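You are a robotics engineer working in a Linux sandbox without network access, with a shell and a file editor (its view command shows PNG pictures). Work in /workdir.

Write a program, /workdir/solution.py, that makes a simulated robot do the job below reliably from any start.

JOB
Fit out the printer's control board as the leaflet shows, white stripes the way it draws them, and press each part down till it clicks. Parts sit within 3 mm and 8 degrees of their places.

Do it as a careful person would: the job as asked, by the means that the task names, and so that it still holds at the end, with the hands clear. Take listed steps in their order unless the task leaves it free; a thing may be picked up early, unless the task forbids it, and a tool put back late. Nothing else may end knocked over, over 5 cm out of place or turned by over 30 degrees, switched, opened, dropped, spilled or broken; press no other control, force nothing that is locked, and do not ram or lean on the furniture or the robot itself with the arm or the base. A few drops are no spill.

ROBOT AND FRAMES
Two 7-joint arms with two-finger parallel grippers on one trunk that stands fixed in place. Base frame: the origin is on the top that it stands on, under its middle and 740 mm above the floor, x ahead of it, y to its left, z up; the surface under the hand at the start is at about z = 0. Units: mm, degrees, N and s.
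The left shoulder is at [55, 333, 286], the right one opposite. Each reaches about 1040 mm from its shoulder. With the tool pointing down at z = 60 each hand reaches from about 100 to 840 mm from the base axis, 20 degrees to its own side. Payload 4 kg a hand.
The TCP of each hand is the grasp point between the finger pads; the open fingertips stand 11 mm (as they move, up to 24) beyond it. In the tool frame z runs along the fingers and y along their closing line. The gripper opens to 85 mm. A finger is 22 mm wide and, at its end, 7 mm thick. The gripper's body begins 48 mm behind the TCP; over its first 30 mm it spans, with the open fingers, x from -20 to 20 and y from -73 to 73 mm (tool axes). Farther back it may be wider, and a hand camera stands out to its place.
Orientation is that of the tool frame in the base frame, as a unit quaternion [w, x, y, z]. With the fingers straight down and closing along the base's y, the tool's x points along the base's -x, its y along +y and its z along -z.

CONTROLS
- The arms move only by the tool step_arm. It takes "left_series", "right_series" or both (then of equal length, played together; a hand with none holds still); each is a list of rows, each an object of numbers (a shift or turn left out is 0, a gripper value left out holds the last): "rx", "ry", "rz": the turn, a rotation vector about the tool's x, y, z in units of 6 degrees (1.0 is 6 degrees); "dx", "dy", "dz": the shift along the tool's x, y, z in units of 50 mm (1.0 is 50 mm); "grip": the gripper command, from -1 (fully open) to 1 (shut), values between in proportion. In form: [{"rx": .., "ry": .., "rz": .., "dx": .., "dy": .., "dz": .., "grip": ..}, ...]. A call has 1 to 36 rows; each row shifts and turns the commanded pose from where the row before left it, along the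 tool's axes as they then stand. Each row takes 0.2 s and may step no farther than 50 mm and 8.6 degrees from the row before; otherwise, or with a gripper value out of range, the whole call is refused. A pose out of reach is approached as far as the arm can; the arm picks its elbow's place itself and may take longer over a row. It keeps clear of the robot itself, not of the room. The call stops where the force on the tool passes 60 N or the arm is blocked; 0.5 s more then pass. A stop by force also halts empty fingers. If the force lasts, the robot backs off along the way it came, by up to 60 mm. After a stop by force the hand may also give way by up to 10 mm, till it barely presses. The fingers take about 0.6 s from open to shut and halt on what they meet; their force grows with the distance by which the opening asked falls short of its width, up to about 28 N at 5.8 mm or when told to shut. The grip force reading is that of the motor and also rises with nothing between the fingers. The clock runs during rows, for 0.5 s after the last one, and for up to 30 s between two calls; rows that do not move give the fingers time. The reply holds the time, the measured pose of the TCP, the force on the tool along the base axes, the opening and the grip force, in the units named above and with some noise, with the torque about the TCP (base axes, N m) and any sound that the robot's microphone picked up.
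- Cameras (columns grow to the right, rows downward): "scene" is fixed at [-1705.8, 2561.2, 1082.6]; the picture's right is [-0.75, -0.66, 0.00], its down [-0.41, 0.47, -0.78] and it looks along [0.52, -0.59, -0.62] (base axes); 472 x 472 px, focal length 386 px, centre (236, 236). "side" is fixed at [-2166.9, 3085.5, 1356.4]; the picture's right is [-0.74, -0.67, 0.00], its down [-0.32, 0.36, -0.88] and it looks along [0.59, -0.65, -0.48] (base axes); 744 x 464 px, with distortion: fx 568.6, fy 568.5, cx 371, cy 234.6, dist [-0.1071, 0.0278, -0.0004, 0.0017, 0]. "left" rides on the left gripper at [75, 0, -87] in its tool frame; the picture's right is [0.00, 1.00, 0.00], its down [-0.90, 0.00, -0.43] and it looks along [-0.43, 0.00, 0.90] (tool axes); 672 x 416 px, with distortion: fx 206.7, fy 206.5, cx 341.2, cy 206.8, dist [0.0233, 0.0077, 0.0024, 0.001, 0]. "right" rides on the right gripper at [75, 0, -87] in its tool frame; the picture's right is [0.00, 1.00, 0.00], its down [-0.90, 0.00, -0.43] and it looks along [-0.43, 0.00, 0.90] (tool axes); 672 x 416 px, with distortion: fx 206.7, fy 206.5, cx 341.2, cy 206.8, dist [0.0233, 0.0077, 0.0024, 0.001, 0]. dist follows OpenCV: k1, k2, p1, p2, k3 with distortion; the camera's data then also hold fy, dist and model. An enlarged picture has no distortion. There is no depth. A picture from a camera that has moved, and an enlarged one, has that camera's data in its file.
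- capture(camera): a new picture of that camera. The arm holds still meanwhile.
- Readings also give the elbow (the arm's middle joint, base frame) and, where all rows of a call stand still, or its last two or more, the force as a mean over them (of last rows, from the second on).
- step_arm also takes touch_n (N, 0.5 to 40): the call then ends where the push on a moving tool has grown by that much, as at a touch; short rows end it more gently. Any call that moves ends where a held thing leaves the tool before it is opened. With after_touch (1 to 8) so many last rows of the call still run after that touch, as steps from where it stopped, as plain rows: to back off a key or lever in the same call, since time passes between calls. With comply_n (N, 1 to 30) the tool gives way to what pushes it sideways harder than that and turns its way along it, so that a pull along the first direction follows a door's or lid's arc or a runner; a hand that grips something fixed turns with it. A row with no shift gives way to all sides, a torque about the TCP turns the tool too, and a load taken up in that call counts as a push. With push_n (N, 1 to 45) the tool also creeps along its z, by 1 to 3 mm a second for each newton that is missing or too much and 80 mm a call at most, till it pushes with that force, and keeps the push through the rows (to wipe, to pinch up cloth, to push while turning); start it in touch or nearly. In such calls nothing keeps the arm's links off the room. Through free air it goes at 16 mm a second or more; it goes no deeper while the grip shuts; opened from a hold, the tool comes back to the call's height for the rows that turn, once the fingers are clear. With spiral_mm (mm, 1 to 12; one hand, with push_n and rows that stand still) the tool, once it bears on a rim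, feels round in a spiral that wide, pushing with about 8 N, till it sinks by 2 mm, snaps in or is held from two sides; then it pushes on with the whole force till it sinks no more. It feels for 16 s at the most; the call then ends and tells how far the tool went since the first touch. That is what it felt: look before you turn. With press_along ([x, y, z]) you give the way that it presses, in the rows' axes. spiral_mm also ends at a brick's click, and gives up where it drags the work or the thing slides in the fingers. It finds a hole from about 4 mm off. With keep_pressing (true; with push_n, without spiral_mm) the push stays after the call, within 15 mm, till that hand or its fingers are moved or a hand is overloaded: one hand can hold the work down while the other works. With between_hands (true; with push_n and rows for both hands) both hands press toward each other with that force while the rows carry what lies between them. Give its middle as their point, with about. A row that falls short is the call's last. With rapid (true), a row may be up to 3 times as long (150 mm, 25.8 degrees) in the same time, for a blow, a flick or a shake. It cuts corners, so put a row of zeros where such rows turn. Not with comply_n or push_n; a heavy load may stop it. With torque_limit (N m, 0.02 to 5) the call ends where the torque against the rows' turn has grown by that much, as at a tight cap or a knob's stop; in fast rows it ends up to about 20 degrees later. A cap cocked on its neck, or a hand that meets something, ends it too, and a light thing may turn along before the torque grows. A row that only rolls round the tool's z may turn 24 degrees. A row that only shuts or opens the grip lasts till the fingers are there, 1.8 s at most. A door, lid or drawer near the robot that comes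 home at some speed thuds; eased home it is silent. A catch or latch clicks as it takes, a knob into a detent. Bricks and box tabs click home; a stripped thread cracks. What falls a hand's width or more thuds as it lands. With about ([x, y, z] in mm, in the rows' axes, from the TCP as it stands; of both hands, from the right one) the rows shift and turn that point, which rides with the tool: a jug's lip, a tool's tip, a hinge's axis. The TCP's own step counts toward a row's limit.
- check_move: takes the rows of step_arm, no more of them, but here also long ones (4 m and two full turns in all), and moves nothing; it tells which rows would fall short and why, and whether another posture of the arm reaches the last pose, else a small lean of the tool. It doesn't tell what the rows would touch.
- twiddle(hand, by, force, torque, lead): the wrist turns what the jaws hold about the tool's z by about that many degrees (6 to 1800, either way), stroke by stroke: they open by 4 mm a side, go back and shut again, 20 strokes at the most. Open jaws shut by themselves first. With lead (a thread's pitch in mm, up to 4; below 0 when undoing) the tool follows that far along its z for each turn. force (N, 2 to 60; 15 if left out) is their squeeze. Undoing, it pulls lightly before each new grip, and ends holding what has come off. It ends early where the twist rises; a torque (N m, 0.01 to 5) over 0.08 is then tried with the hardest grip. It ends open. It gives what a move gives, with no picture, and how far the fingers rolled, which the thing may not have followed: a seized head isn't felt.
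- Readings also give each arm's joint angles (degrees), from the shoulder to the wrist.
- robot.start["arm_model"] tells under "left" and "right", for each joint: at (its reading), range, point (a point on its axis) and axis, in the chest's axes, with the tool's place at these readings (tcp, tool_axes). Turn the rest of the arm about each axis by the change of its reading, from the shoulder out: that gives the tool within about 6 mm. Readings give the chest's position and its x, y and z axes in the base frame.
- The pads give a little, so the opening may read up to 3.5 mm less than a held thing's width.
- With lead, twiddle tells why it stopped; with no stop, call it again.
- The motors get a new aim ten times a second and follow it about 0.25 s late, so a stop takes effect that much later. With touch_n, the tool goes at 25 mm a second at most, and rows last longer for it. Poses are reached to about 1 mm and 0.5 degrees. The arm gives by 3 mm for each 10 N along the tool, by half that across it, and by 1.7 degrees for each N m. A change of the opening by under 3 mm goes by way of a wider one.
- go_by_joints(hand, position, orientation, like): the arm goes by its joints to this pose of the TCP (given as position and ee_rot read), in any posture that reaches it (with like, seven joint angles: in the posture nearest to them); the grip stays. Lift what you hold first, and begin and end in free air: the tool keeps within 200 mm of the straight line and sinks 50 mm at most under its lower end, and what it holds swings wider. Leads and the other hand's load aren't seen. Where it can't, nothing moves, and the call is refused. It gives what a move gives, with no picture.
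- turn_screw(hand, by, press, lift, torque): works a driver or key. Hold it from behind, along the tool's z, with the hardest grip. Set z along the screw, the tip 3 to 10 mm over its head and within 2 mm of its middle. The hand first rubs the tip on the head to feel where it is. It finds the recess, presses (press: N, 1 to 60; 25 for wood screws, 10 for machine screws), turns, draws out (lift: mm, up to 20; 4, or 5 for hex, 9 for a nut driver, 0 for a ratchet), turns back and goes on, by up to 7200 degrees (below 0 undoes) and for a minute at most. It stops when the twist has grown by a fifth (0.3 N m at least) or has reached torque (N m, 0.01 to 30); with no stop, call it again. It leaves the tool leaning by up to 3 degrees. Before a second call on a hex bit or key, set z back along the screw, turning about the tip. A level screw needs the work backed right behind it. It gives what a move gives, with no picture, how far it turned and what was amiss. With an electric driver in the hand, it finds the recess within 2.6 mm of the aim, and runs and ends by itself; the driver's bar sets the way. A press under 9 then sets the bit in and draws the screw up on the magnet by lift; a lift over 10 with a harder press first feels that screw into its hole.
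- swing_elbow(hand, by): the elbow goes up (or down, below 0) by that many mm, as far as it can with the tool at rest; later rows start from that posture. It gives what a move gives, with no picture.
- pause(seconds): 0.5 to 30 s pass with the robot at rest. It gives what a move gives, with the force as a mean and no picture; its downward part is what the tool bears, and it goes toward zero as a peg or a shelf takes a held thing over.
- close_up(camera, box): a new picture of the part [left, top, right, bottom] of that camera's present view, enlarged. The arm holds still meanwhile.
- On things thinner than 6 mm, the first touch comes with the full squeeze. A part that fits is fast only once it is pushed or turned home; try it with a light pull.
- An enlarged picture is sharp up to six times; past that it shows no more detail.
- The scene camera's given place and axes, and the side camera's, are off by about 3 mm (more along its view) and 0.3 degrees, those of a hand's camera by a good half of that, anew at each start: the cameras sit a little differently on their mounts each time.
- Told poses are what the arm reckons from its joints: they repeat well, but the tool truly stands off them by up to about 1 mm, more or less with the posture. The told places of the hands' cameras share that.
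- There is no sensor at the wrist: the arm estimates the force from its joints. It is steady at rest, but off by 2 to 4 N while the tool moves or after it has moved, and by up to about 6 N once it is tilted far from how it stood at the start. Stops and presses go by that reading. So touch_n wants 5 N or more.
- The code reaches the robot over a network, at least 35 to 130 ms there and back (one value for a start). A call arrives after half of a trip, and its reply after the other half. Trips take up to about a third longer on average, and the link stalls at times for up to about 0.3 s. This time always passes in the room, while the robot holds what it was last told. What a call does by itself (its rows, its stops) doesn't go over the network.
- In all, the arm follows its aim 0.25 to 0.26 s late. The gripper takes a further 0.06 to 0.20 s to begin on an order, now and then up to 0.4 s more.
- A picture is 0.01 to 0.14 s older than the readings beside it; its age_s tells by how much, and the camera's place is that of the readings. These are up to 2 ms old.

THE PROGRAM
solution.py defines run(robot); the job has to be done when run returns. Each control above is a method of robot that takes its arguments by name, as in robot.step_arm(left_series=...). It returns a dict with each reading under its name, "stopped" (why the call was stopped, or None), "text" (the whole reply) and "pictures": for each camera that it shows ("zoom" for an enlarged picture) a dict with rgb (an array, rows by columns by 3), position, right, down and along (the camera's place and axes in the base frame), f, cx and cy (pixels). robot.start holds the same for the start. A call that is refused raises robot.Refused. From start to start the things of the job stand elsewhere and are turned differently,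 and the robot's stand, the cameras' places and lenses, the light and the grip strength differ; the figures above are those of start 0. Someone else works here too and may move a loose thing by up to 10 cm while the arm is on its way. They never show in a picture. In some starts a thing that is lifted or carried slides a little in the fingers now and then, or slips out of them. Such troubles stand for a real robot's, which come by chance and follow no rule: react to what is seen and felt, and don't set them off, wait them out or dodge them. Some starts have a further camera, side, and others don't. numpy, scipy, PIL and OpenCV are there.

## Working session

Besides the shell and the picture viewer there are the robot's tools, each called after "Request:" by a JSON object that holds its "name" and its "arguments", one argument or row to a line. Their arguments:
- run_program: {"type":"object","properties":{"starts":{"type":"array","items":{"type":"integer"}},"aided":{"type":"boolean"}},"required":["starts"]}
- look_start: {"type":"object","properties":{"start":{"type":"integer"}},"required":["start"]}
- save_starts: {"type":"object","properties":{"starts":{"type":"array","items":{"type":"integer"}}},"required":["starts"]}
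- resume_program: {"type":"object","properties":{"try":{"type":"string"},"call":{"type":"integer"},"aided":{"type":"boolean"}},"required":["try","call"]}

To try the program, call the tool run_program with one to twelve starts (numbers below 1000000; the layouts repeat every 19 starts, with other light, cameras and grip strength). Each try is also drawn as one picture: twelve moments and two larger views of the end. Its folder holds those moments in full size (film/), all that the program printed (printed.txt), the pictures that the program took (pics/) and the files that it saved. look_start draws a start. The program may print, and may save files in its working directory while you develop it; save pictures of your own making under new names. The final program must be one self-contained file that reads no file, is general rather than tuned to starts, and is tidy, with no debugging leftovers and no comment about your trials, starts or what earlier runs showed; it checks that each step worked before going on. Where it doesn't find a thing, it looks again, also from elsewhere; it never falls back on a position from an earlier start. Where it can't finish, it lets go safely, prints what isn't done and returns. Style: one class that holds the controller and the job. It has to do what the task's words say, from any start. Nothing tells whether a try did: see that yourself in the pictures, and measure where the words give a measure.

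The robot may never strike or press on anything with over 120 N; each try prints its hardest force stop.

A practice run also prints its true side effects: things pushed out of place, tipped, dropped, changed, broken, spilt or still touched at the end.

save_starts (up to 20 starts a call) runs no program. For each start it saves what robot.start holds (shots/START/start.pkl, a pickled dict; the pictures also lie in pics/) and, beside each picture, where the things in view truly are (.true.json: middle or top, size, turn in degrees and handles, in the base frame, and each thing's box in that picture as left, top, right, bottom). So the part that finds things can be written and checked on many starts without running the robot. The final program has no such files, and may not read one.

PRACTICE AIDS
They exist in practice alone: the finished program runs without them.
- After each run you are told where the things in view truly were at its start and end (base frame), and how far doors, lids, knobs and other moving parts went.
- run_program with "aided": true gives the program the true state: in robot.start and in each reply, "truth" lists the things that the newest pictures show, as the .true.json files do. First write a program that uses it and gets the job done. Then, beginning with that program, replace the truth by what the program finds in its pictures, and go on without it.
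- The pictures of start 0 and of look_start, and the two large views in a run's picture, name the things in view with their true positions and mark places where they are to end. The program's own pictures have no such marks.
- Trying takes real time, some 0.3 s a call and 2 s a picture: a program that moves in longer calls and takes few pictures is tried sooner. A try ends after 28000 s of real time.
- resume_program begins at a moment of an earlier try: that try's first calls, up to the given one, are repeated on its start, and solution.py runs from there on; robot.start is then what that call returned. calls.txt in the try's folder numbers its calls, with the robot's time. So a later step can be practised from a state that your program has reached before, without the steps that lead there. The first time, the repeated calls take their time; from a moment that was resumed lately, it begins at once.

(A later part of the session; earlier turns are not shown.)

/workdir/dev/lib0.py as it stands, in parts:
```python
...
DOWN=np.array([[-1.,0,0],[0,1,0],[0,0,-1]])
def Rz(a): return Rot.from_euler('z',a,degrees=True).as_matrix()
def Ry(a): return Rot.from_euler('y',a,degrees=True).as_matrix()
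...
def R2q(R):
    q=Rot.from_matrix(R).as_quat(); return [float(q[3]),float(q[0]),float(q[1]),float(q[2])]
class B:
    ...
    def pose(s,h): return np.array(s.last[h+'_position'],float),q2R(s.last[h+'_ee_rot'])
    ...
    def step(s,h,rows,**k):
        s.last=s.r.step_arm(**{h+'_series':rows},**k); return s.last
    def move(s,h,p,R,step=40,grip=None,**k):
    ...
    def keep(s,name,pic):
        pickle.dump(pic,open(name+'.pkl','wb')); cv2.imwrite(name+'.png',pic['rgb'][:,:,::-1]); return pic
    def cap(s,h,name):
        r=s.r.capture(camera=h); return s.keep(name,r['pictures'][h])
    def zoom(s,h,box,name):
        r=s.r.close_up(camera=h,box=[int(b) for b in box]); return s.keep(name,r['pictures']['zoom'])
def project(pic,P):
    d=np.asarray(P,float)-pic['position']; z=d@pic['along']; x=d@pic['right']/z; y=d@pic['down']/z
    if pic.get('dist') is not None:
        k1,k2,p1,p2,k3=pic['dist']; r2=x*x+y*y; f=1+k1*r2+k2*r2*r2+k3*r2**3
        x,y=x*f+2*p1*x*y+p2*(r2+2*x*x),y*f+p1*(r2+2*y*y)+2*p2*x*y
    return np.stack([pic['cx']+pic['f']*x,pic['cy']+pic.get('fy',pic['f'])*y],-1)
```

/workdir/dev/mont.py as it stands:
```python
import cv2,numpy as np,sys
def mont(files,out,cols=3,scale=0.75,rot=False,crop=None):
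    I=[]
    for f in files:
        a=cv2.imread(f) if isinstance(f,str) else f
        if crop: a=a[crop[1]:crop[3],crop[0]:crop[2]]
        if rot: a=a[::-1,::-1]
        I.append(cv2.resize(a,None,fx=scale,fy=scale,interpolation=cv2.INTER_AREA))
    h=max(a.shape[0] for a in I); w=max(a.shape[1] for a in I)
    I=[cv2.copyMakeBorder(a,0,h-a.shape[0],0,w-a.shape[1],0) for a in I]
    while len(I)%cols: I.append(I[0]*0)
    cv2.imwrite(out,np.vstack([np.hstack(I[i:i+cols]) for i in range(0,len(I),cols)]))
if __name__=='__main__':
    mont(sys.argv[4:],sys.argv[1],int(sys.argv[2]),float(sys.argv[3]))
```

View /workdir/pics/m.png

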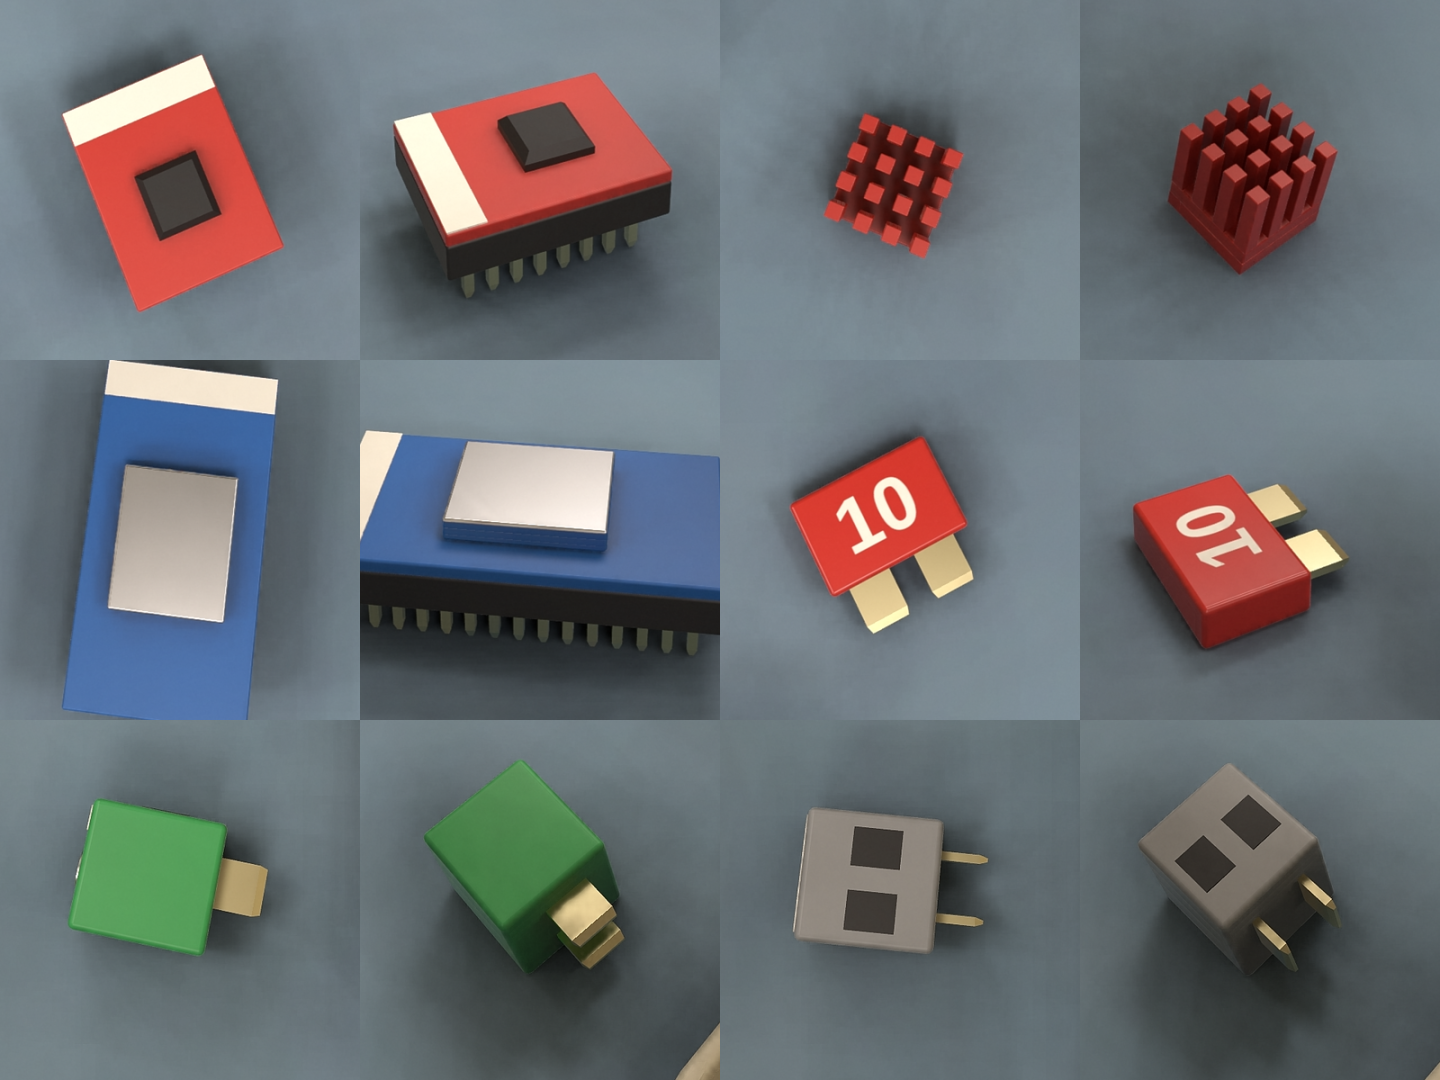

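View /workdir/pics/m2.png

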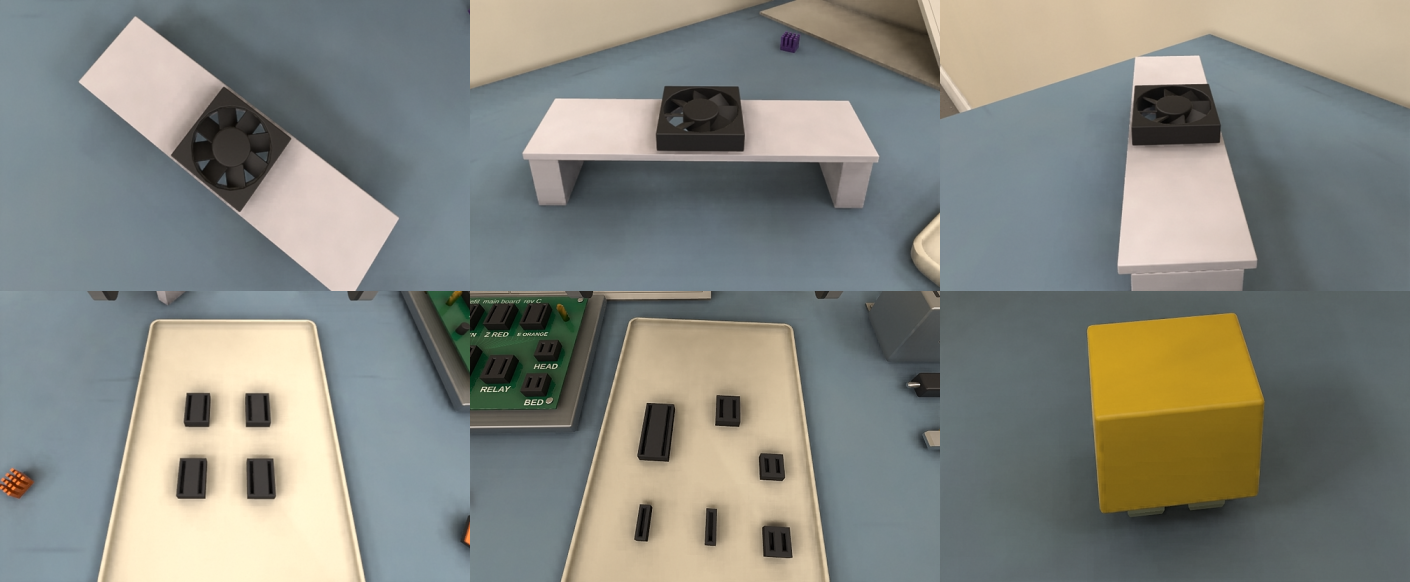

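```bash
cd /workdir; cat > dev/kin0.py <<'E'
def rodr(a,t):
    K=np.array([[0,-a[2],a[1]],[a[2],0,-a[0]],[-a[1],a[0],0]]); return np.eye(3)+math.sin(t)*K+(1-math.cos(t))*K@K
class Kin:
    def __init__(s,start,h):
        m=start['arm_model'][h]; C=np.array(start['chest axes']).T; c=np.array(start['chest position'])
        s.at=np.array(m['at']); s.lo,s.hi=np.array(m['range']).T
        s.P=np.array(m['point'])@C.T+c; s.A=np.array(m['axis'])@C.T; s.A/=np.linalg.norm(s.A,axis=1)[:,None]
        s.p=C@m['tcp']+c; s.R=Rot.from_matrix(C@np.array(m['tool_axes']).T).as_matrix()
    def fk(s,q):
        R=np.eye(3); t=np.zeros(3); P=[];A=[]
        for i in range(7):
            P.append(R@s.P[i]+t); A.append(R@s.A[i])
            r=rodr(s.A[i],math.radians(q[i]-s.at[i])); t=t+R@(s.P[i]-r@s.P[i]); R=R@r
        return R@s.p+t,R@s.R,np.array(P),np.array(A)
    def ik(s,p,R,q):
        q=np.array(q,float)
        for it in range(60):
            p0,R0,P,A=s.fk(q); e=np.r_[(p-p0)/300,Rot.from_matrix(R@R0.T).as_rotvec()]
            J=np.vstack([np.cross(A,p0-P).T/300,A.T]); Ji=J.T@np.linalg.inv(J@J.T+1e-3*np.eye(6))
            g=np.zeros(7); g[2]=-math.radians(q[2])*0.2*(it<45)
            d=Ji@e+g-Ji@J@g; d*=min(1,0.4/max(1e-9,abs(d).max())); q+=np.degrees(d)
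            q[[0,2,4,6]]=(q[[0,2,4,6]]+180)%360-180; q=np.clip(q,s.lo+3,s.hi-3) if it>50 else np.where([0,1,0,1,0,1,0],np.clip(q,s.lo+3,s.hi-3),q)
        return q,np.linalg.norm(e)
def goj(b,h,p,R):
    k=Kin(b.r.start,h); p=np.array(p,float)
    az=math.degrees(math.atan2(p[1]-k.P[0][1],p[0]-60))*k.A[0][2]
    q,e=k.ik(p,R,[az,25,0,90,0,60,0])
    try:
        b.last=b.r.go_by_joints(hand=h,position=[float(x) for x in p],orientation=R2q(R),like=[float(x) for x in q])
    except b.r.Refused as x:
        print('refused',x,np.round(q)); return False
    p1,R1=b.pose(h)
    print(h,'goj',np.round(p),'err',np.round(p1-p,2),round(np.degrees(Rot.from_matrix(R.T@R1).magnitude()),2),b.last['stopped'],'t',b.last['time'],'dq',np.round(b.last[h+'_joint angles']-q),'q',np.round(q),round(e,3))
    return True
E
cat > dev/ex4.py <<'E'
def run(robot):
    b=B(robot)
    goj(b,'right',[300,-600,350],DOWN)
    print(b.last['text'][-300:])
    goj(b,'left',[330,100,200],Rz(-90)@DOWN)
    goj(b,'left',[330,100,200],Rz(90)@DOWN)
    goj(b,'left',[330,100,200],Rz(170)@DOWN)
    goj(b,'left',[330,100,200],Rz(-50)@Ry(-55)@DOWN)
    goj(b,'left',[330,100,200],DOWN)
    h='left'; tgt=np.array([330,100,200.])
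    for i in range(3):
        b.last=robot.pause(seconds=0.5); print('pause',b.pose(h)[0]-tgt,b.last[h+'_ee_rot'])
    for i in range(2):
        b.step(h,[{}]); print('zero',b.pose(h)[0]-tgt,b.last[h+'_ee_rot'])
    for i in range(4): b.move(h,tgt,DOWN)
    for i in range(5):
        b.step(h,[{'dy':0.3/50}]); print('dy.3',b.pose(h)[0]-tgt,b.last[h+'_ee_rot'],b.last['time'])
    for i in range(5):
        b.step(h,[{'dx':0.3/50}]); print('dx.3',b.pose(h)[0]-tgt,b.last[h+'_ee_rot'])
    for i in range(3):
        b.step(h,[{'dz':10/50}]); print('dz10',b.pose(h)[0]-tgt,b.last[h+'_ee_rot'])
    for i in range(3):
        b.step(h,[{'dz':1/50}]*10,touch_n=8); print('dz10t',b.pose(h)[0]-tgt,b.last[h+'_ee_rot'],b.last['time'],b.last[h+'_contact_force'])
    # gripper seen by the other hand
    goj(b,'left',[330,100,200],Rz(90)@DOWN)
    R=Rz(90)@Ry(-65)@DOWN
    cam=np.array([330,-230,260.]); goj(b,'right',cam-R@np.array([75,0,-87.]),R)
    def shot(n):
        pic=robot.capture(camera='right')['pictures']['right']; c=project(pic,b.pose('left')[0]+[0,0,60])
        z=b.zoom('right',[c[0]-100,c[1]-62,c[0]+100,c[1]+62],n); z['tool']=b.pose('left'); z['gap']=b.last['left_finger_gap']; b.keep(n,z)
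    for g in (-1,0.0,0.4,0.7,1):
        b.step('left',[{'grip':g}]); print(g,b.last['left_finger_gap'],b.last['left_finger_force'],b.last['time'])
        shot(f'g{g}'); b.cap('left',f'own{g}')
    b.step('left',[{'grip':0.4}])
    goj(b,'left',[330,100,200],DOWN); shot('gs')
    b.cap('right','gfull')
E
cat dev/lib0.py dev/kin0.py dev/ex4.py > solution.py
```

```text
(no output)
```

Request:
{"name": "run_program", "arguments": {
  "starts": [1]
}}

```text
start 1: the program ran to its end; ended at 103 s after 58 calls; force stops 0; side effects: none; picture: runs/006_start1/film.png
truly, at the start (base frame, mm): control board middle [464.0, 18.0, 21.0], turned -89.0 degrees; red motor driver middle [325.0, 87.0, 7.0], turned -67.0 degrees; orange motor driver middle [299.0, 137.0, 7.0], turned 142.0 degrees; processor module middle [287.0, 11.0, 7.0], turned -97.0 degrees; bed relay middle [571.0, -283.0, 12.0], turned -172.0 degrees; red fuse middle [337.0, -9.0, 3.0], turned 27.0 degrees; green terminal plug middle [244.0, -242.0, 8.0], turned -11.0 degrees; grey terminal plug middle [244.0, -179.0, 8.0], turned 85.0 degrees; purple heat sink middle [651.0, 267.0, 7.0], turned 25.0 degrees; green heat sink middle [233.0, 239.0, 7.0], turned -146.0 degrees; red heat sink middle [271.0, 93.0, 7.0], turned -22.0 degrees; orange heat sink middle [333.0, 453.0, 7.0], turned -30.0 degrees; fan bridge middle [573.0, 422.0, 24.0], turned -127.0 degrees; right module tray middle [391.0, -184.0, 7.0], turned -93.0 degrees; left module tray middle [368.0, 300.0, 7.0], turned -90.0 degrees; board leaflet middle [632.0, 21.0, 133.0], turned -89.0 degrees
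truly, at the end (base frame, mm): control board middle [464.0, 18.0, 21.0], turned -89.0 degrees; purple motor driver middle [161.0, 262.0, 7.0], turned 39.0 degrees; green motor driver middle [119.0, 206.0, 7.0], turned 60.0 degrees; red motor driver middle [325.0, 87.0, 7.0], turned -67.0 degrees; orange motor driver middle [299.0, 137.0, 7.0], turned 142.0 degrees; processor module middle [287.0, 11.0, 7.0], turned -97.0 degrees; bed relay middle [571.0, -283.0, 12.0], turned -172.0 degrees; blue fuse middle [184.0, -69.0, 3.0], turned 0.0 degrees; red fuse middle [337.0, -9.0, 3.0], turned 27.0 degrees; green heat sink middle [233.0, 239.0, 7.0], turned -146.0 degrees; red heat sink middle [271.0, 93.0, 7.0], turned -22.0 degrees; orange heat sink middle [333.0, 453.0, 7.0], turned -30.0 degrees; fan bridge middle [573.0, 422.0, 24.0], turned -127.0 degrees; left module tray middle [368.0, 300.0, 7.0], turned -90.0 degrees; right module tray middle [391.0, -184.0, 7.0], turned -93.0 degrees; board leaflet middle [632.0, 21.0, 133.0], turned -89.0 degrees
  0.  54.  50.] 0.0
left goj [330. 100. 200.] err [ 0.   0.  -0.4] 0.27 None t 43.8 dq [ 2.  0.  3.  0. -1. -0.  1.] q [ 40.  14.   0. 112.  -0.  54. -30.] 0.0
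refused it found no way there; nothing moved [  10.   -1.   -8.  142. -138.   41.  -14.]
left goj [330. 100. 200.] err [0.5 0.2 0. ] 0.26 None t 53.1 dq [-2. -0. -3.  0.  1. -0. -1.] q [ 40.  14.  -0. 112.   0.  54. 140.] 0.0
pause [0.4 0.1 0. ] [0.002, -0.001, 1.0, 0.0]
pause [0.4 0.1 0. ] [0.002, -0.001, 1.0, 0.0]
pause [0.4 0.1 0. ] [0.002, -0.001, 1.0, 0.0]
zero [0.4 0.1 0. ] [0.002, -0.001, 1.0, 0.0]
zero [0.4 0.1 0. ] [0.002, -0.001, 1.0, 0.0]
left move [330. 100. 200.] err [-0.6 -0.1  0. ] 0.38 None t 58.7 F [0.3, -2.5, -2.5] [37.2, 14.0, -3.5, 112.0, 0.8, 54.1, 138.8]
left move [330. 100. 200.] err [ 0.5  0.  -0.5] 0.36 None t 59.5 F [-0.6, -0.6, -1.4] [37.3, 13.9, -3.5, 112.2, 1.1, 53.8, 138.9]
left move [330. 100. 200.] err [-1.  -0.1  0.9] 0.26 None t 60.4 F [0.5, -1.3, 0.1] [37.5, 13.7, -3.5, 112.2, 1.1, 54.0, 138.2]
left move [330. 100. 200.] err [ 0.6  0.  -0.2] 0.36 None t 61.1 F [0.3, -1.3, 0.2] [37.2, 14.0, -3.6, 112.1, 1.1, 53.9, 138.9]
dy.3 [ 0.6 -0.1 -0.1] [0.001, 0.002, 1.0, 0.0] 61.9
dy.3 [ 0.6  1.1 -0.1] [0.001, 0.002, 1.0, 0.0] 62.6
dy.3 [ 0.6  1.  -0.1] [0.001, 0.002, 1.0, 0.0] 63.4
dy.3 [ 0.6  1.  -0.1] [0.001, 0.002, 1.0, 0.0] 64.2
dy.3 [ 0.7  1.9 -0.3] [0.001, 0.002, 1.0, 0.0] 64.9
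dx.3 [ 0.7  1.8 -0.2] [0.001, 0.002, 1.0, 0.0]
dx.3 [ 0.7  1.8 -0.2] [0.001, 0.002, 1.0, 0.0]
dx.3 [-0.3  1.9 -0.4] [0.001, 0.002, 1.0, 0.0]
dx.3 [-0.2  1.9 -0.3] [0.001, 0.002, 1.0, 0.0]
dx.3 [-0.3  1.9 -0.4] [0.001, 0.002, 1.0, 0.0]
dz10 [ -0.9   2.  -10.7] [0.0, 0.002, 1.0, 0.0]
dz10 [ -0.9   1.7 -20.4] [0.0, 0.002, 1.0, 0.0]
dz10 [ -1.1   1.8 -30.2] [0.0, 0.002, 1.0, 0.0]
dz10t [ -1.4   1.7 -40.4] [0.0, 0.002, 1.0, 0.0] 73.7 [0.6, -2.9, -0.1]
dz10t [ -1.    1.3 -50.5] [0.001, 0.002, 1.0, 0.0] 76.3 [-0.3, -0.7, -1.4]
dz10t [ -1.5   2.1 -60.5] [0.0, 0.002, 1.0, 0.0] 78.8 [-1.2, -2.0, -0.8]
left goj [330. 100. 200.] err [0.1 0.5 0.3] 0.23 None t 84.1 dq [-0. -0. -0.  0.  0. -0.  0.] q [ 40.  14.  -0. 112.   0.  54.  50.] 0.0
right goj [ 330. -119.  291.] err [-0.5  -0.35  0.19] 0.24 None t 89.8 dq [-1.  0. -1. -0.  0. -0. -0.] q [-15.  16.   0. 133. -65.  76. -31.] 0.0
-1 85.0 0.1 90.6
0.0 42.7 0.0 92.0
0.4 25.9 0.2 93.2
0.7 12.9 0.0 94.5
1 0.0 29.6 95.9
left goj [330. 100. 200.] err [-0.2  0.   0. ] 0.28 None t 102.6 dq [-4. -0. -4.  0.  1. -0. -1.] q [ 40.  14.  -0. 112.   0.  54. 140.] 0.0
```

```bash
cd /workdir; head -32 runs/006_start1/printed.txt | cut -c1-200 | grep -v '^left_\|^right_\|^pause\|^zero\|^dy\|^dx' | head -14; python3 -c "
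import sys; sys.path.insert(0,'dev')
from mont import *
d='runs/006_start1/'
mont([d+n+'.png' for n in ('g-1','g0.4','gs','own0.4')],'pics/m.png',2,1.0,True)
"
```

```text
right goj [ 300. -600.  350.] err [-0.4 -0.4 -0.3] 0.2 None t 14.5 dq [ 3. -0.  4.  0. -0. -0.  1.] q [ -48.    7.    0.   91.   -0.   82. -131.] 0.0
[1.5, 2.3, -0.7]
chest position: [-0.0, -0.0, 285.7]
chest axes: [[1.0, 0.0, 0.0], [0.0, 1.0, 0.0], [0.0, 0.0, 1.0]]
left goj [330. 100. 200.] err [-0.3 -0.2 -0.2] 0.41 None t 29.3 dq [ 0.  0.  1. -0. -0.  0.  1.] q [  40.   14.    0.  112.   -0.   54. -130.] 0.0
left goj [330. 100. 200.] err [-0.1 -0.1  0. ] 0.2 None t 39.0 dq [-3.  0. -4. -0.  1.  0. -2.] q [ 40.  14.  -0. 112.   0.  54.  50.] 0.0
left goj [330. 100. 200.] err [ 0.   0.  -0.4] 0.27 None t 43.8 dq [ 2.  0.  3.  0. -1. -0.  1.] q [ 40.  14.   0. 112.  -0.  54. -30.] 0.0
refused it found no way there; nothing moved [  10.   -1.   -8.  142. -138.   41.  -14.]
left goj [330. 100. 200.] err [0.5 0.2 0. ] 0.26 None t 53.1 dq [-2. -0. -3.  0.  1. -0. -1.] q [ 40.  14.  -0. 112.   0.  54. 140.] 0.0
left move [330. 100. 200.] err [-0.6 -0.1  0. ] 0.38 None t 58.7 F [0.3, -2.5, -2.5] [37.2, 14.0, -3.5, 112.0, 0.8, 54.1, 138.8]
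left move [330. 100. 200.] err [ 0.5  0.  -0.5] 0.36 None t 59.5 F [-0.6, -0.6, -1.4] [37.3, 13.9, -3.5, 112.2, 1.1, 53.8, 138.9]
left move [330. 100. 200.] err [-1.  -0.1  0.9] 0.26 None t 60.4 F [0.5, -1.3, 0.1] [37.5, 13.7, -3.5, 112.2, 1.1, 54.0, 138.2]
left move [330. 100. 200.] err [ 0.6  0.  -0.2] 0.36 None t 61.1 F [0.3, -1.3, 0.2] [37.2, 14.0, -3.6, 112.1, 1.1, 53.9, 138.9]
```

View /workdir/pics/m.png

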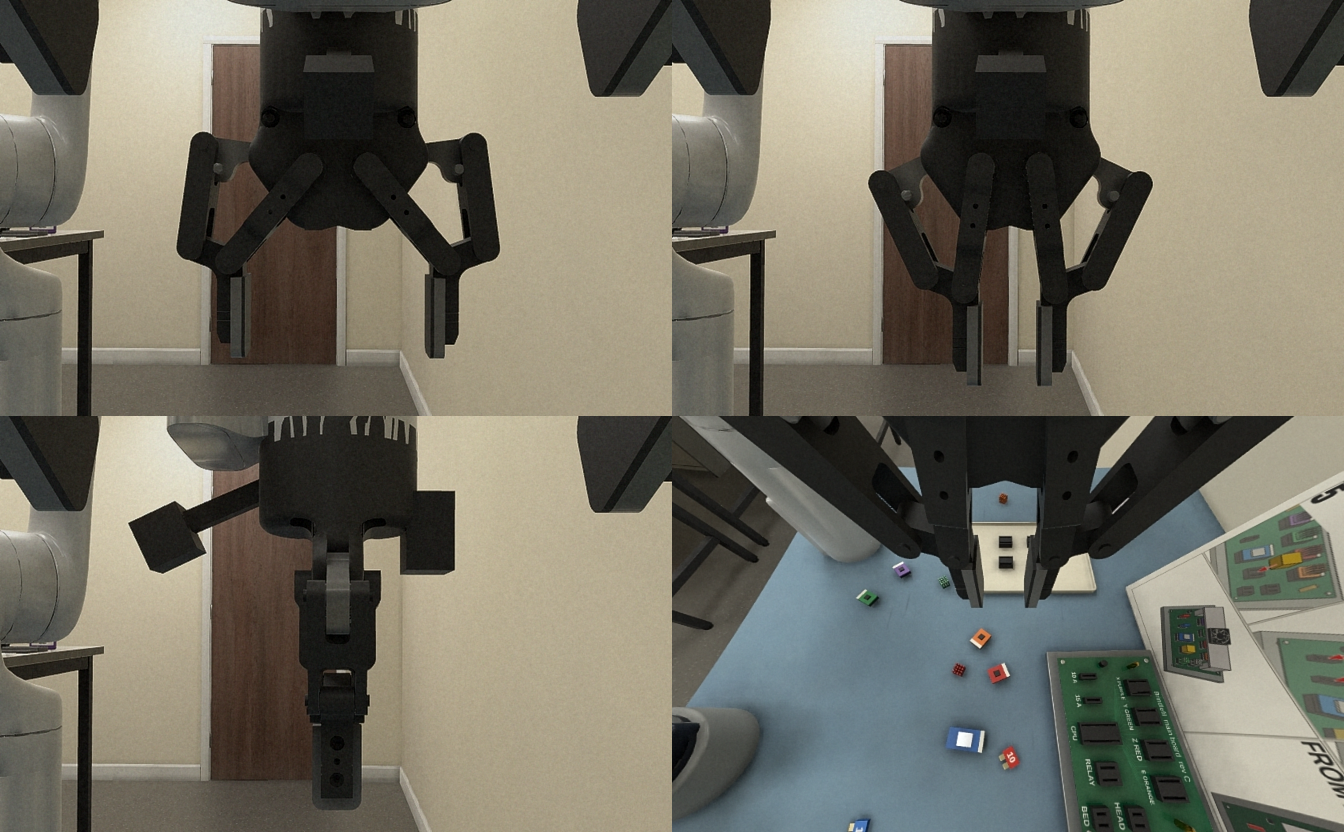

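```bash
cd /workdir
cat > dev/ex5.py <<'E'
def run(robot):
    b=B(robot)
    T={t['name']:t for t in robot.start['truth']}
    t0=time.time(); goj(b,'right',[300,-600,350],DOWN); print('real goj',time.time()-t0,b.last['time'])
    t0=time.time(); b.last=robot.pause(seconds=20); print('real pause20',time.time()-t0)
    t0=time.time(); p=robot.capture(camera='left')['pictures']['left']; print('real cap',time.time()-t0)
    t0=time.time(); robot.close_up(camera='left',box=[0,0,100,60]); print('real zoom',time.time()-t0)
    t0=time.time(); print(robot.check_move(left_series=[{'dz':1},{'rz':20},{'dx':-15}])); print('real chk',time.time()-t0)
    def look(h,name,c,yaw,tilt,dist=150,half=22):
        R=Rz(yaw)@Ry(-tilt)@DOWN
        d=R@np.array([-0.25,0,0.968])
        p=np.array(c)-d*dist-R@np.array([75,0,-87.])
        if not goj(b,h,p,R): return
        pic=dict(p0); pic.update(position=p+R@[75,0,-87.],right=R@[0,1,0],down=R@[-.902,0,-.431],along=R@[-.431,0,.902])
        q=project(pic,c); w=max(56,half*206/dist*1.6)
        z=b.zoom(h,[q[0]-w,q[1]-w*.62,q[0]+w,q[1]+w*.62],name); z['tool']=b.pose(h); z['truth']=c; b.keep(name,z)
    p0=p
    t0=time.time(); s0=b.last['time']
    c=T['control board']['centre']
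    for i,(yaw,tilt) in enumerate(((0,-14),(0,25),(-60,20),(-130,10),(90,20))):
        look('left',f'board{i}',c,yaw,tilt,dist=260,half=100)
    for n in ('green motor driver','red heat sink','red fuse','green terminal plug','bed relay','processor module'):
        c=T[n]['centre']
        for i,(yaw,tilt) in enumerate(((0,-14),(-50,30),(-140,25))):
            look('left',n.replace(' ','_')+str(i),c,yaw,tilt,dist=190)
    c=T['fan bridge']['centre']
    for i,(yaw,tilt) in enumerate(((0,-14),(-20,35),(80,35))):
        look('left',f'bridge{i}',c,yaw,tilt,dist=250,half=70)
    print('real',time.time()-t0,'sim',b.last['time']-s0)
E
cat dev/lib0.py dev/kin0.py dev/ex5.py > solution.py
```

```text
(no output)
```

Request:
{"name": "run_program", "arguments": {
  "starts": [18],
  "aided": true
}}

```text
start 18: the program ran to its end; ended at 225 s after 53 calls; force stops 0; side effects: cb bridge on the floor; cb leaflet is still touched; picture: runs/007_start18/film.png
truly, at the start (base frame, mm): control board middle [458.0, 150.0, 21.0], turned -90.0 degrees; purple motor driver middle [282.0, 248.0, 7.0], turned 147.0 degrees; green motor driver middle [351.0, 268.0, 7.0], turned 173.0 degrees; red motor driver middle [490.0, 352.0, 7.0], turned 24.0 degrees; orange motor driver middle [166.0, 259.0, 7.0], turned 162.0 degrees; processor module middle [386.0, -156.0, 11.0], turned -88.0 degrees; bed relay middle [420.0, 18.0, 12.0], turned 78.0 degrees; blue fuse middle [314.0, 129.0, 3.0], turned -127.0 degrees; red fuse middle [357.0, 27.0, 3.0], turned 11.0 degrees; green terminal plug middle [296.0, 74.0, 12.0], turned -25.0 degrees; grey terminal plug middle [448.0, -117.0, 16.0], turned 27.0 degrees; purple heat sink middle [518.0, 403.0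, 7.0], turned -116.0 degrees; green heat sink middle [287.0, 209.0, 7.0], turned 180.0 degrees; red heat sink middle [339.0, 188.0, 7.0], turned 126.0 degrees; orange heat sink middle [195.0, 155.0, 7.0], turned 10.0 degrees; fan bridge middle [608.0, 578.0, 24.0], turned 21.0 degrees
truly, at the end (base frame, mm): control board middle [458.0, 150.0, 21.0], turned -90.0 degrees; green motor driver middle [351.0, 268.0, 7.0], turned 173.0 degrees; red motor driver middle [490.0, 352.0, 7.0], turned 24.0 degrees; processor module middle [386.0, -156.0, 11.0], turned -88.0 degrees; bed relay middle [420.0, 18.0, 12.0], turned 78.0 degrees; blue fuse middle [314.0, 129.0, 3.0], turned -127.0 degrees; red fuse middle [357.0, 27.0, 3.0], turned 11.0 degrees; green terminal plug middle [296.0, 74.0, 12.0], turned -25.0 degrees; grey terminal plug middle [448.0, -117.0, 16.0], turned 27.0 degrees; purple heat sink middle [518.0, 403.0, 7.0], turned -116.0 degrees; red heat sink middle [339.0, 188.0, 7.0], turned 126.0 degrees; fan bridge middle [344.0, 769.0, -716.0], turned -87.0 degrees; board leaflet middle [655.0, 540.0, 134.0], turned -90.0 degrees; left module tray middle [360.0, 411.0, 7.0], turned -90.0 degrees; blue lead middle [363.0, -590.0, 3.0]; red lead middle [411.0, -590.0, 3.0]
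113. -17.  57. -23.] 0.0
left goj [389. 188.  94.] err [-0.13 -0.1  -0.29] 0.11 None t 103.0 dq [-3.  0. -4. -0.  2. -0. -2.] q [ 18.  33.  -1. 108.  -5.  53. 164.] 0.0
refused it found no way there; nothing moved [  -3.   13.   -5.  142. -113.   23.  -21.]
left goj [351. 198. 106.] err [ 0.42  0.09 -0.26] 0.31 None t 113.5 dq [ 0.  0.  0. -0. -0.  0.  0.] q [  7.  31.   0. 115. -22.  54. -30.] 0.0
left goj [407.  27.  90.] err [0.27 0.   0.51] 0.18 None t 123.3 dq [-3.  0. -4. -0.  3. -0. -3.] q [ 35.  42.  -1.  89.  -9.  61. 149.] 0.0
left goj [341.  46. 101.] err [-0.16 -0.08 -0.29] 0.2 None t 132.3 dq [ 1.  0.  1.  0.  1.  1. -1.] q [  45.   23.    4.  142. -159.   16.  -13.] 0.008
left goj [369.  37. 102.] err [ 0.02 -0.41  0.14] 0.41 None t 139.6 dq [-0.  0.  0.  0. -0. -0.  0.] q [ 27.  37.   0. 102. -29.  55. -47.] 0.0
left goj [346.  74.  99.] err [-0.03 -0.3  -0.19] 0.27 None t 150.3 dq [-3.  0. -5. -0.  3. -0. -2.] q [ 34.  34.  -1. 105.  -9.  53. 151.] 0.0
refused it found no way there; nothing moved [  43.   12.   -2.  142. -172.   17.   -3.]
left goj [308.  84. 111.] err [-0.38 -0.01  0.04] 0.18 None t 160.8 dq [ 1. -0.  1.  0. -0.  0.  0.] q [ 25.  29.   0. 116. -30.  50. -42.] 0.0
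left goj [470.  18.  99.] err [-0.43 -0.3  -0.59] 0.27 None t 171.4 dq [-2.  0. -3.  0.  2. -0. -2.] q [ 32.  48.  -1.  75.  -7.  70. 151.] 0.0
left goj [404.  37. 110.] err [-0.56  0.52  0.31] 0.27 None t 181.8 dq [-1. -0. -1.  0. -1. -0.  2.] q [  37.   25.    2.  132. -128.   10.  -39.] 0.0
left goj [432.  28. 111.] err [ 0.32  0.09 -0.16] 0.24 None t 187.7 dq [-0.  0. -0. -0. -0.  0.  0.] q [ 25.  42.   0.  89. -25.  63. -50.] 0.0
left goj [ 436. -156.   98.] err [-0.83 -0.1  -0.19] 0.21 None t 197.9 dq [ 0.  0.  1. -0. -1.  0.  0.] q [ 47.  60.  -0.  48. -10.  82. 135.] 0.0
left goj [ 370. -137.  109.] err [ 0.14 -0.08 -0.29] 0.35 None t 202.5 dq [-1.  0. -1.  0.  5.  0. -5.] q [ 56.  34.  -4. 112.  57.   8. 117.] 0.0
left goj [ 398. -146.  110.] err [ 0.62  0.29 -0.16] 0.06 None t 212.5 dq [ 0.  0.  0. -0. -0.  0.  0.] q [ 42.  50.   0.  72. -28.  65. -68.] 0.0
refused it found no way there; nothing moved [ -20.   77.    4.    5.    2.  114. -158.]
left goj [534. 605. 158.] err [-0.08  0.5  -0.14] 0.23 None t 217.3 dq [ 1.  0.  1. -0. -1.  1.  1.] q [-48.  34.   0. 102. -52.  43. -74.] 0.0
left goj [594. 501. 158.] err [-1.04  1.57  0.56] 0.31 None t 225.4 dq [-0. -0. -0.  0.  0.  0. -0.] q [ 0. 39. -0. 91. 45. 53. 71.] 0.0
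real 121.65524697303772 sim 190.8
```

```bash
cd /workdir; grep -v 'goj \[' runs/007_start18/printed.txt | cut -c1-900
```

```text
real goj 5.616832971572876 14.0
real pause20 7.398475646972656
real cap 1.3452861309051514
real zoom 0.6701631546020508
{'stopped': None, 'text': 'every row is in reach', 'every row is in reach': '', 'truth': [{'name': 'control board', 'centre': [458.0, 150.0, 21.0], 'size': [200.0, 144.0, 41.0], 'yaw': -90.0, 'tilt': 0, 'foot_top_z': [0.0, 41.0]}, {'name': 'purple motor driver', 'centre': [282.0, 248.0, 7.0], 'size': [19.0, 25.0, 14.0], 'yaw': 147.0, 'tilt': 0, 'foot_top_z': [0.0, 14.0]}, {'name': 'green motor driver', 'centre': [351.0, 268.0, 7.0], 'size': [19.0, 25.0, 14.0], 'yaw': 173.0, 'tilt': 0, 'foot_top_z': [0.0, 14.0]}, {'name': 'red motor driver', 'centre': [490.0, 352.0, 7.0], 'size': [19.0, 25.0, 14.0], 'yaw': 24.0, 'tilt': 0, 'foot_top_z': [0.0, 14.0]}, {'name': 'orange motor driver', 'centre': [166.0, 259.0, 7.0], 'size': [19.0, 25.0, 14.0], 'yaw': 162.0, 'tilt': 0, 'foot_top_z': [0.0, 14.0]}, {'name': 'processor module', 'centre': [386.0, -156.0, 11.0], 'size': [22.0, 42.0, 15.0], 'yaw': -
real chk 0.19977712631225586
refused it found no way there; nothing moved [-26.  17.  -3. 142. -86.  28. -24.]
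refused it found no way there; nothing moved [  -3.   13.   -5.  142. -113.   23.  -21.]
refused it found no way there; nothing moved [  43.   12.   -2.  142. -172.   17.   -3.]
refused it found no way there; nothing moved [ -20.   77.    4.    5.    2.  114. -158.]
real 121.65524697303772 sim 190.8
```

```bash
cd /workdir; grep 'goj \[' runs/007_start18/printed.txt | cut -c1-200 | head -9 | sed 's/err.*None//'; ls runs/007_start18/film;  python3 -c "
import sys,glob; sys.path.insert(0,'dev')
from mont import *
d='runs/007_start18/'
mont(sorted(glob.glob(d+'board*.png'))+sorted(glob.glob(d+'bridge*.png')),'pics/m.png',3,0.6,True)
a=cv2.imread(d+'film.png');print(a.shape)
"
```

```text
right goj [ 300. -600.  350.]  t 14.0 dq [ 4. -0.  4.  0. -1. -0.  1.] q [ -48.    7.    0.   91.   -0.   82. -131.] 0.0
left goj [508. 150. 178.]  t 50.6 dq [-2.  0. -3. -0.  2.  0. -2.] q [ 19.  39.  -0.  75.  -4.  78. 162.] 0.0
left goj [397. 150. 174.]  t 54.3 dq [ 1. -0.  1.  0. -0. -0.  1.] q [ 41.  10.  -0. 131.  41.  25. 104.] 0.0
left goj [435. 191. 179.]  t 65.7 dq [ 2.  0.  2.  0. -1.  0.  1.] q [   8.   14.    0.  121.  -28.   35. -107.] 0.0
left goj [470. 164. 185.]  t 68.9 dq [ 0. -0. -0.  0.  0. -0. -0.] q [ 16.  28.   0.  95. -10.  62. -60.] 0.0
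left goj [458. 103. 179.]  t 75.0 dq [-1.  0. -1. -0.  1.  0. -1.] q [40. 36. -0. 84. 16. 74. 44.] 0.0
left goj [401. 268.  94.]  t 82.2 dq [-2.  0. -3. -0.  2.  0. -2.] q [  7.  32.  -2. 109.  -1.  52. 172.] 0.003
left goj [363. 278. 106.]  t 92.8 dq [ 0.  0.  1.  0. -1.  0.  1.] q [ -5.  32.   0. 113. -17.  57. -23.] 0.0
left goj [389. 188.  94.]  t 103.0 dq [-3.  0. -4. -0.  2. -0. -2.] q [ 18.  33.  -1. 108.  -5.  53. 164.] 0.0
00_0s.png
01_35s.png
02_66s.png
03_75s.png
04_93s.png
05_114s.png
06_132s.png
07_150s.png
08_171s.png
09_182s.png
10_212s.png
11_225s.png
(1000, 1280, 3)
```

View /workdir/runs/007_start18/film.png

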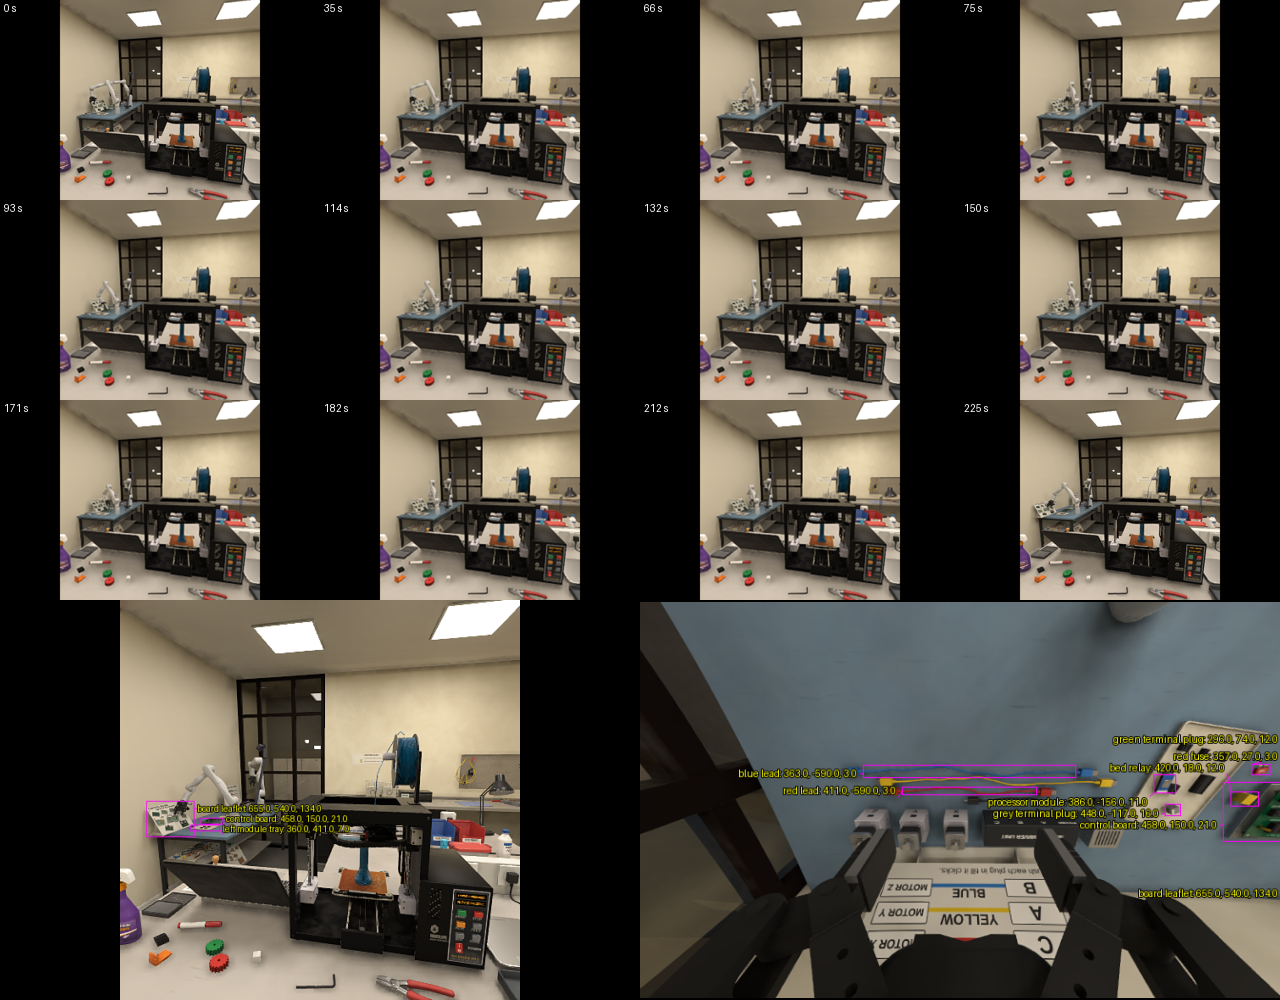

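```bash
cd /workdir
cat > dev/rect.py <<'E'
import sys,pickle,glob; sys.path.insert(0,'/workdir/dev')
from lib0 import *
from mont import mont
def load(f): return pickle.load(open(f,'rb'))
def rectify(pic,o,ex,ey,w,h,s):
    u,v=np.meshgrid(np.arange(-w/2,w/2,s)+s/2,-(np.arange(-h/2,h/2,s)+s/2))
    q=project(pic,np.array(o)+u[...,None]*np.array(ex)+v[...,None]*np.array(ey)).astype(np.float32)
    return cv2.remap(pic['rgb'][:,:,::-1].copy(),q[...,0],q[...,1],cv2.INTER_CUBIC)
def grid(im,w,h,s,step):
    im=im.copy()
    for x in np.arange(-(w/2//step)*step,w/2,step):
        c=int((x+w/2)/s); cv2.line(im,(c,0),(c,6),(0,255,255)); cv2.putText(im,'%g'%x,(c-8,16),0,.33,(0,255,255))
    for y in np.arange(-(h/2//step)*step,h/2,step):
        c=int((h/2-y)/s); cv2.line(im,(0,c),(6,c),(0,255,255)); cv2.putText(im,'%g'%y,(8,c+4),0,.33,(0,255,255))
    return im
E
python3 - <<'E'
import sys; sys.path.insert(0,'/workdir/dev')
from rect import *
d='/workdir/runs/007_start18/'
P=[load(d+f'board{i}.pkl') for i in range(5)]
# plane sweep for heights
for name,(x,y,w,h) in dict(text=(0,55,90,8),sock=(0,-22,18,36),plate=(0,-66,100,14)).items():
    best=[]
    for z in np.arange(5,40,0.5):
        I=[cv2.GaussianBlur(rectify(p,[458+y,150-x,z],[0,-1,0],[1,0,0],w,h,.25),(0,0),1).astype(float).mean(2) for p in P]
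        I=[(a-a.mean())/a.std() for a in I]; best.append((np.var(I,0).mean(),z))
    print(name,sorted(best)[:3])
im=rectify(P[0],[458,150,30],[0,-1,0],[1,0,0],210,150,.2)
cv2.imwrite('/workdir/pics/m.png',np.clip(grid(im,210,150,.2,10)*1.5,0,255))
E
```

```text
text [(np.float64(0.5295010845667033), np.float64(22.0)), (np.float64(0.5320749698807671), np.float64(22.5)), (np.float64(0.5407827042277062), np.float64(23.0))]
sock [(np.float64(0.37784357218750575), np.float64(31.0)), (np.float64(0.38199723777789013), np.float64(30.5)), (np.float64(0.4197055783139429), np.float64(31.5))]
plate [(np.float64(0.37806464737716655), np.float64(12.0)), (np.float64(0.38052644783702677), np.float64(12.5)), (np.float64(0.3875559778282658), np.float64(11.5))][ WARN:0@4.514] global loadsave.cpp:1063 imwrite_ Unsupported depth image for selected encoder is fallbacked to CV_8U.
```

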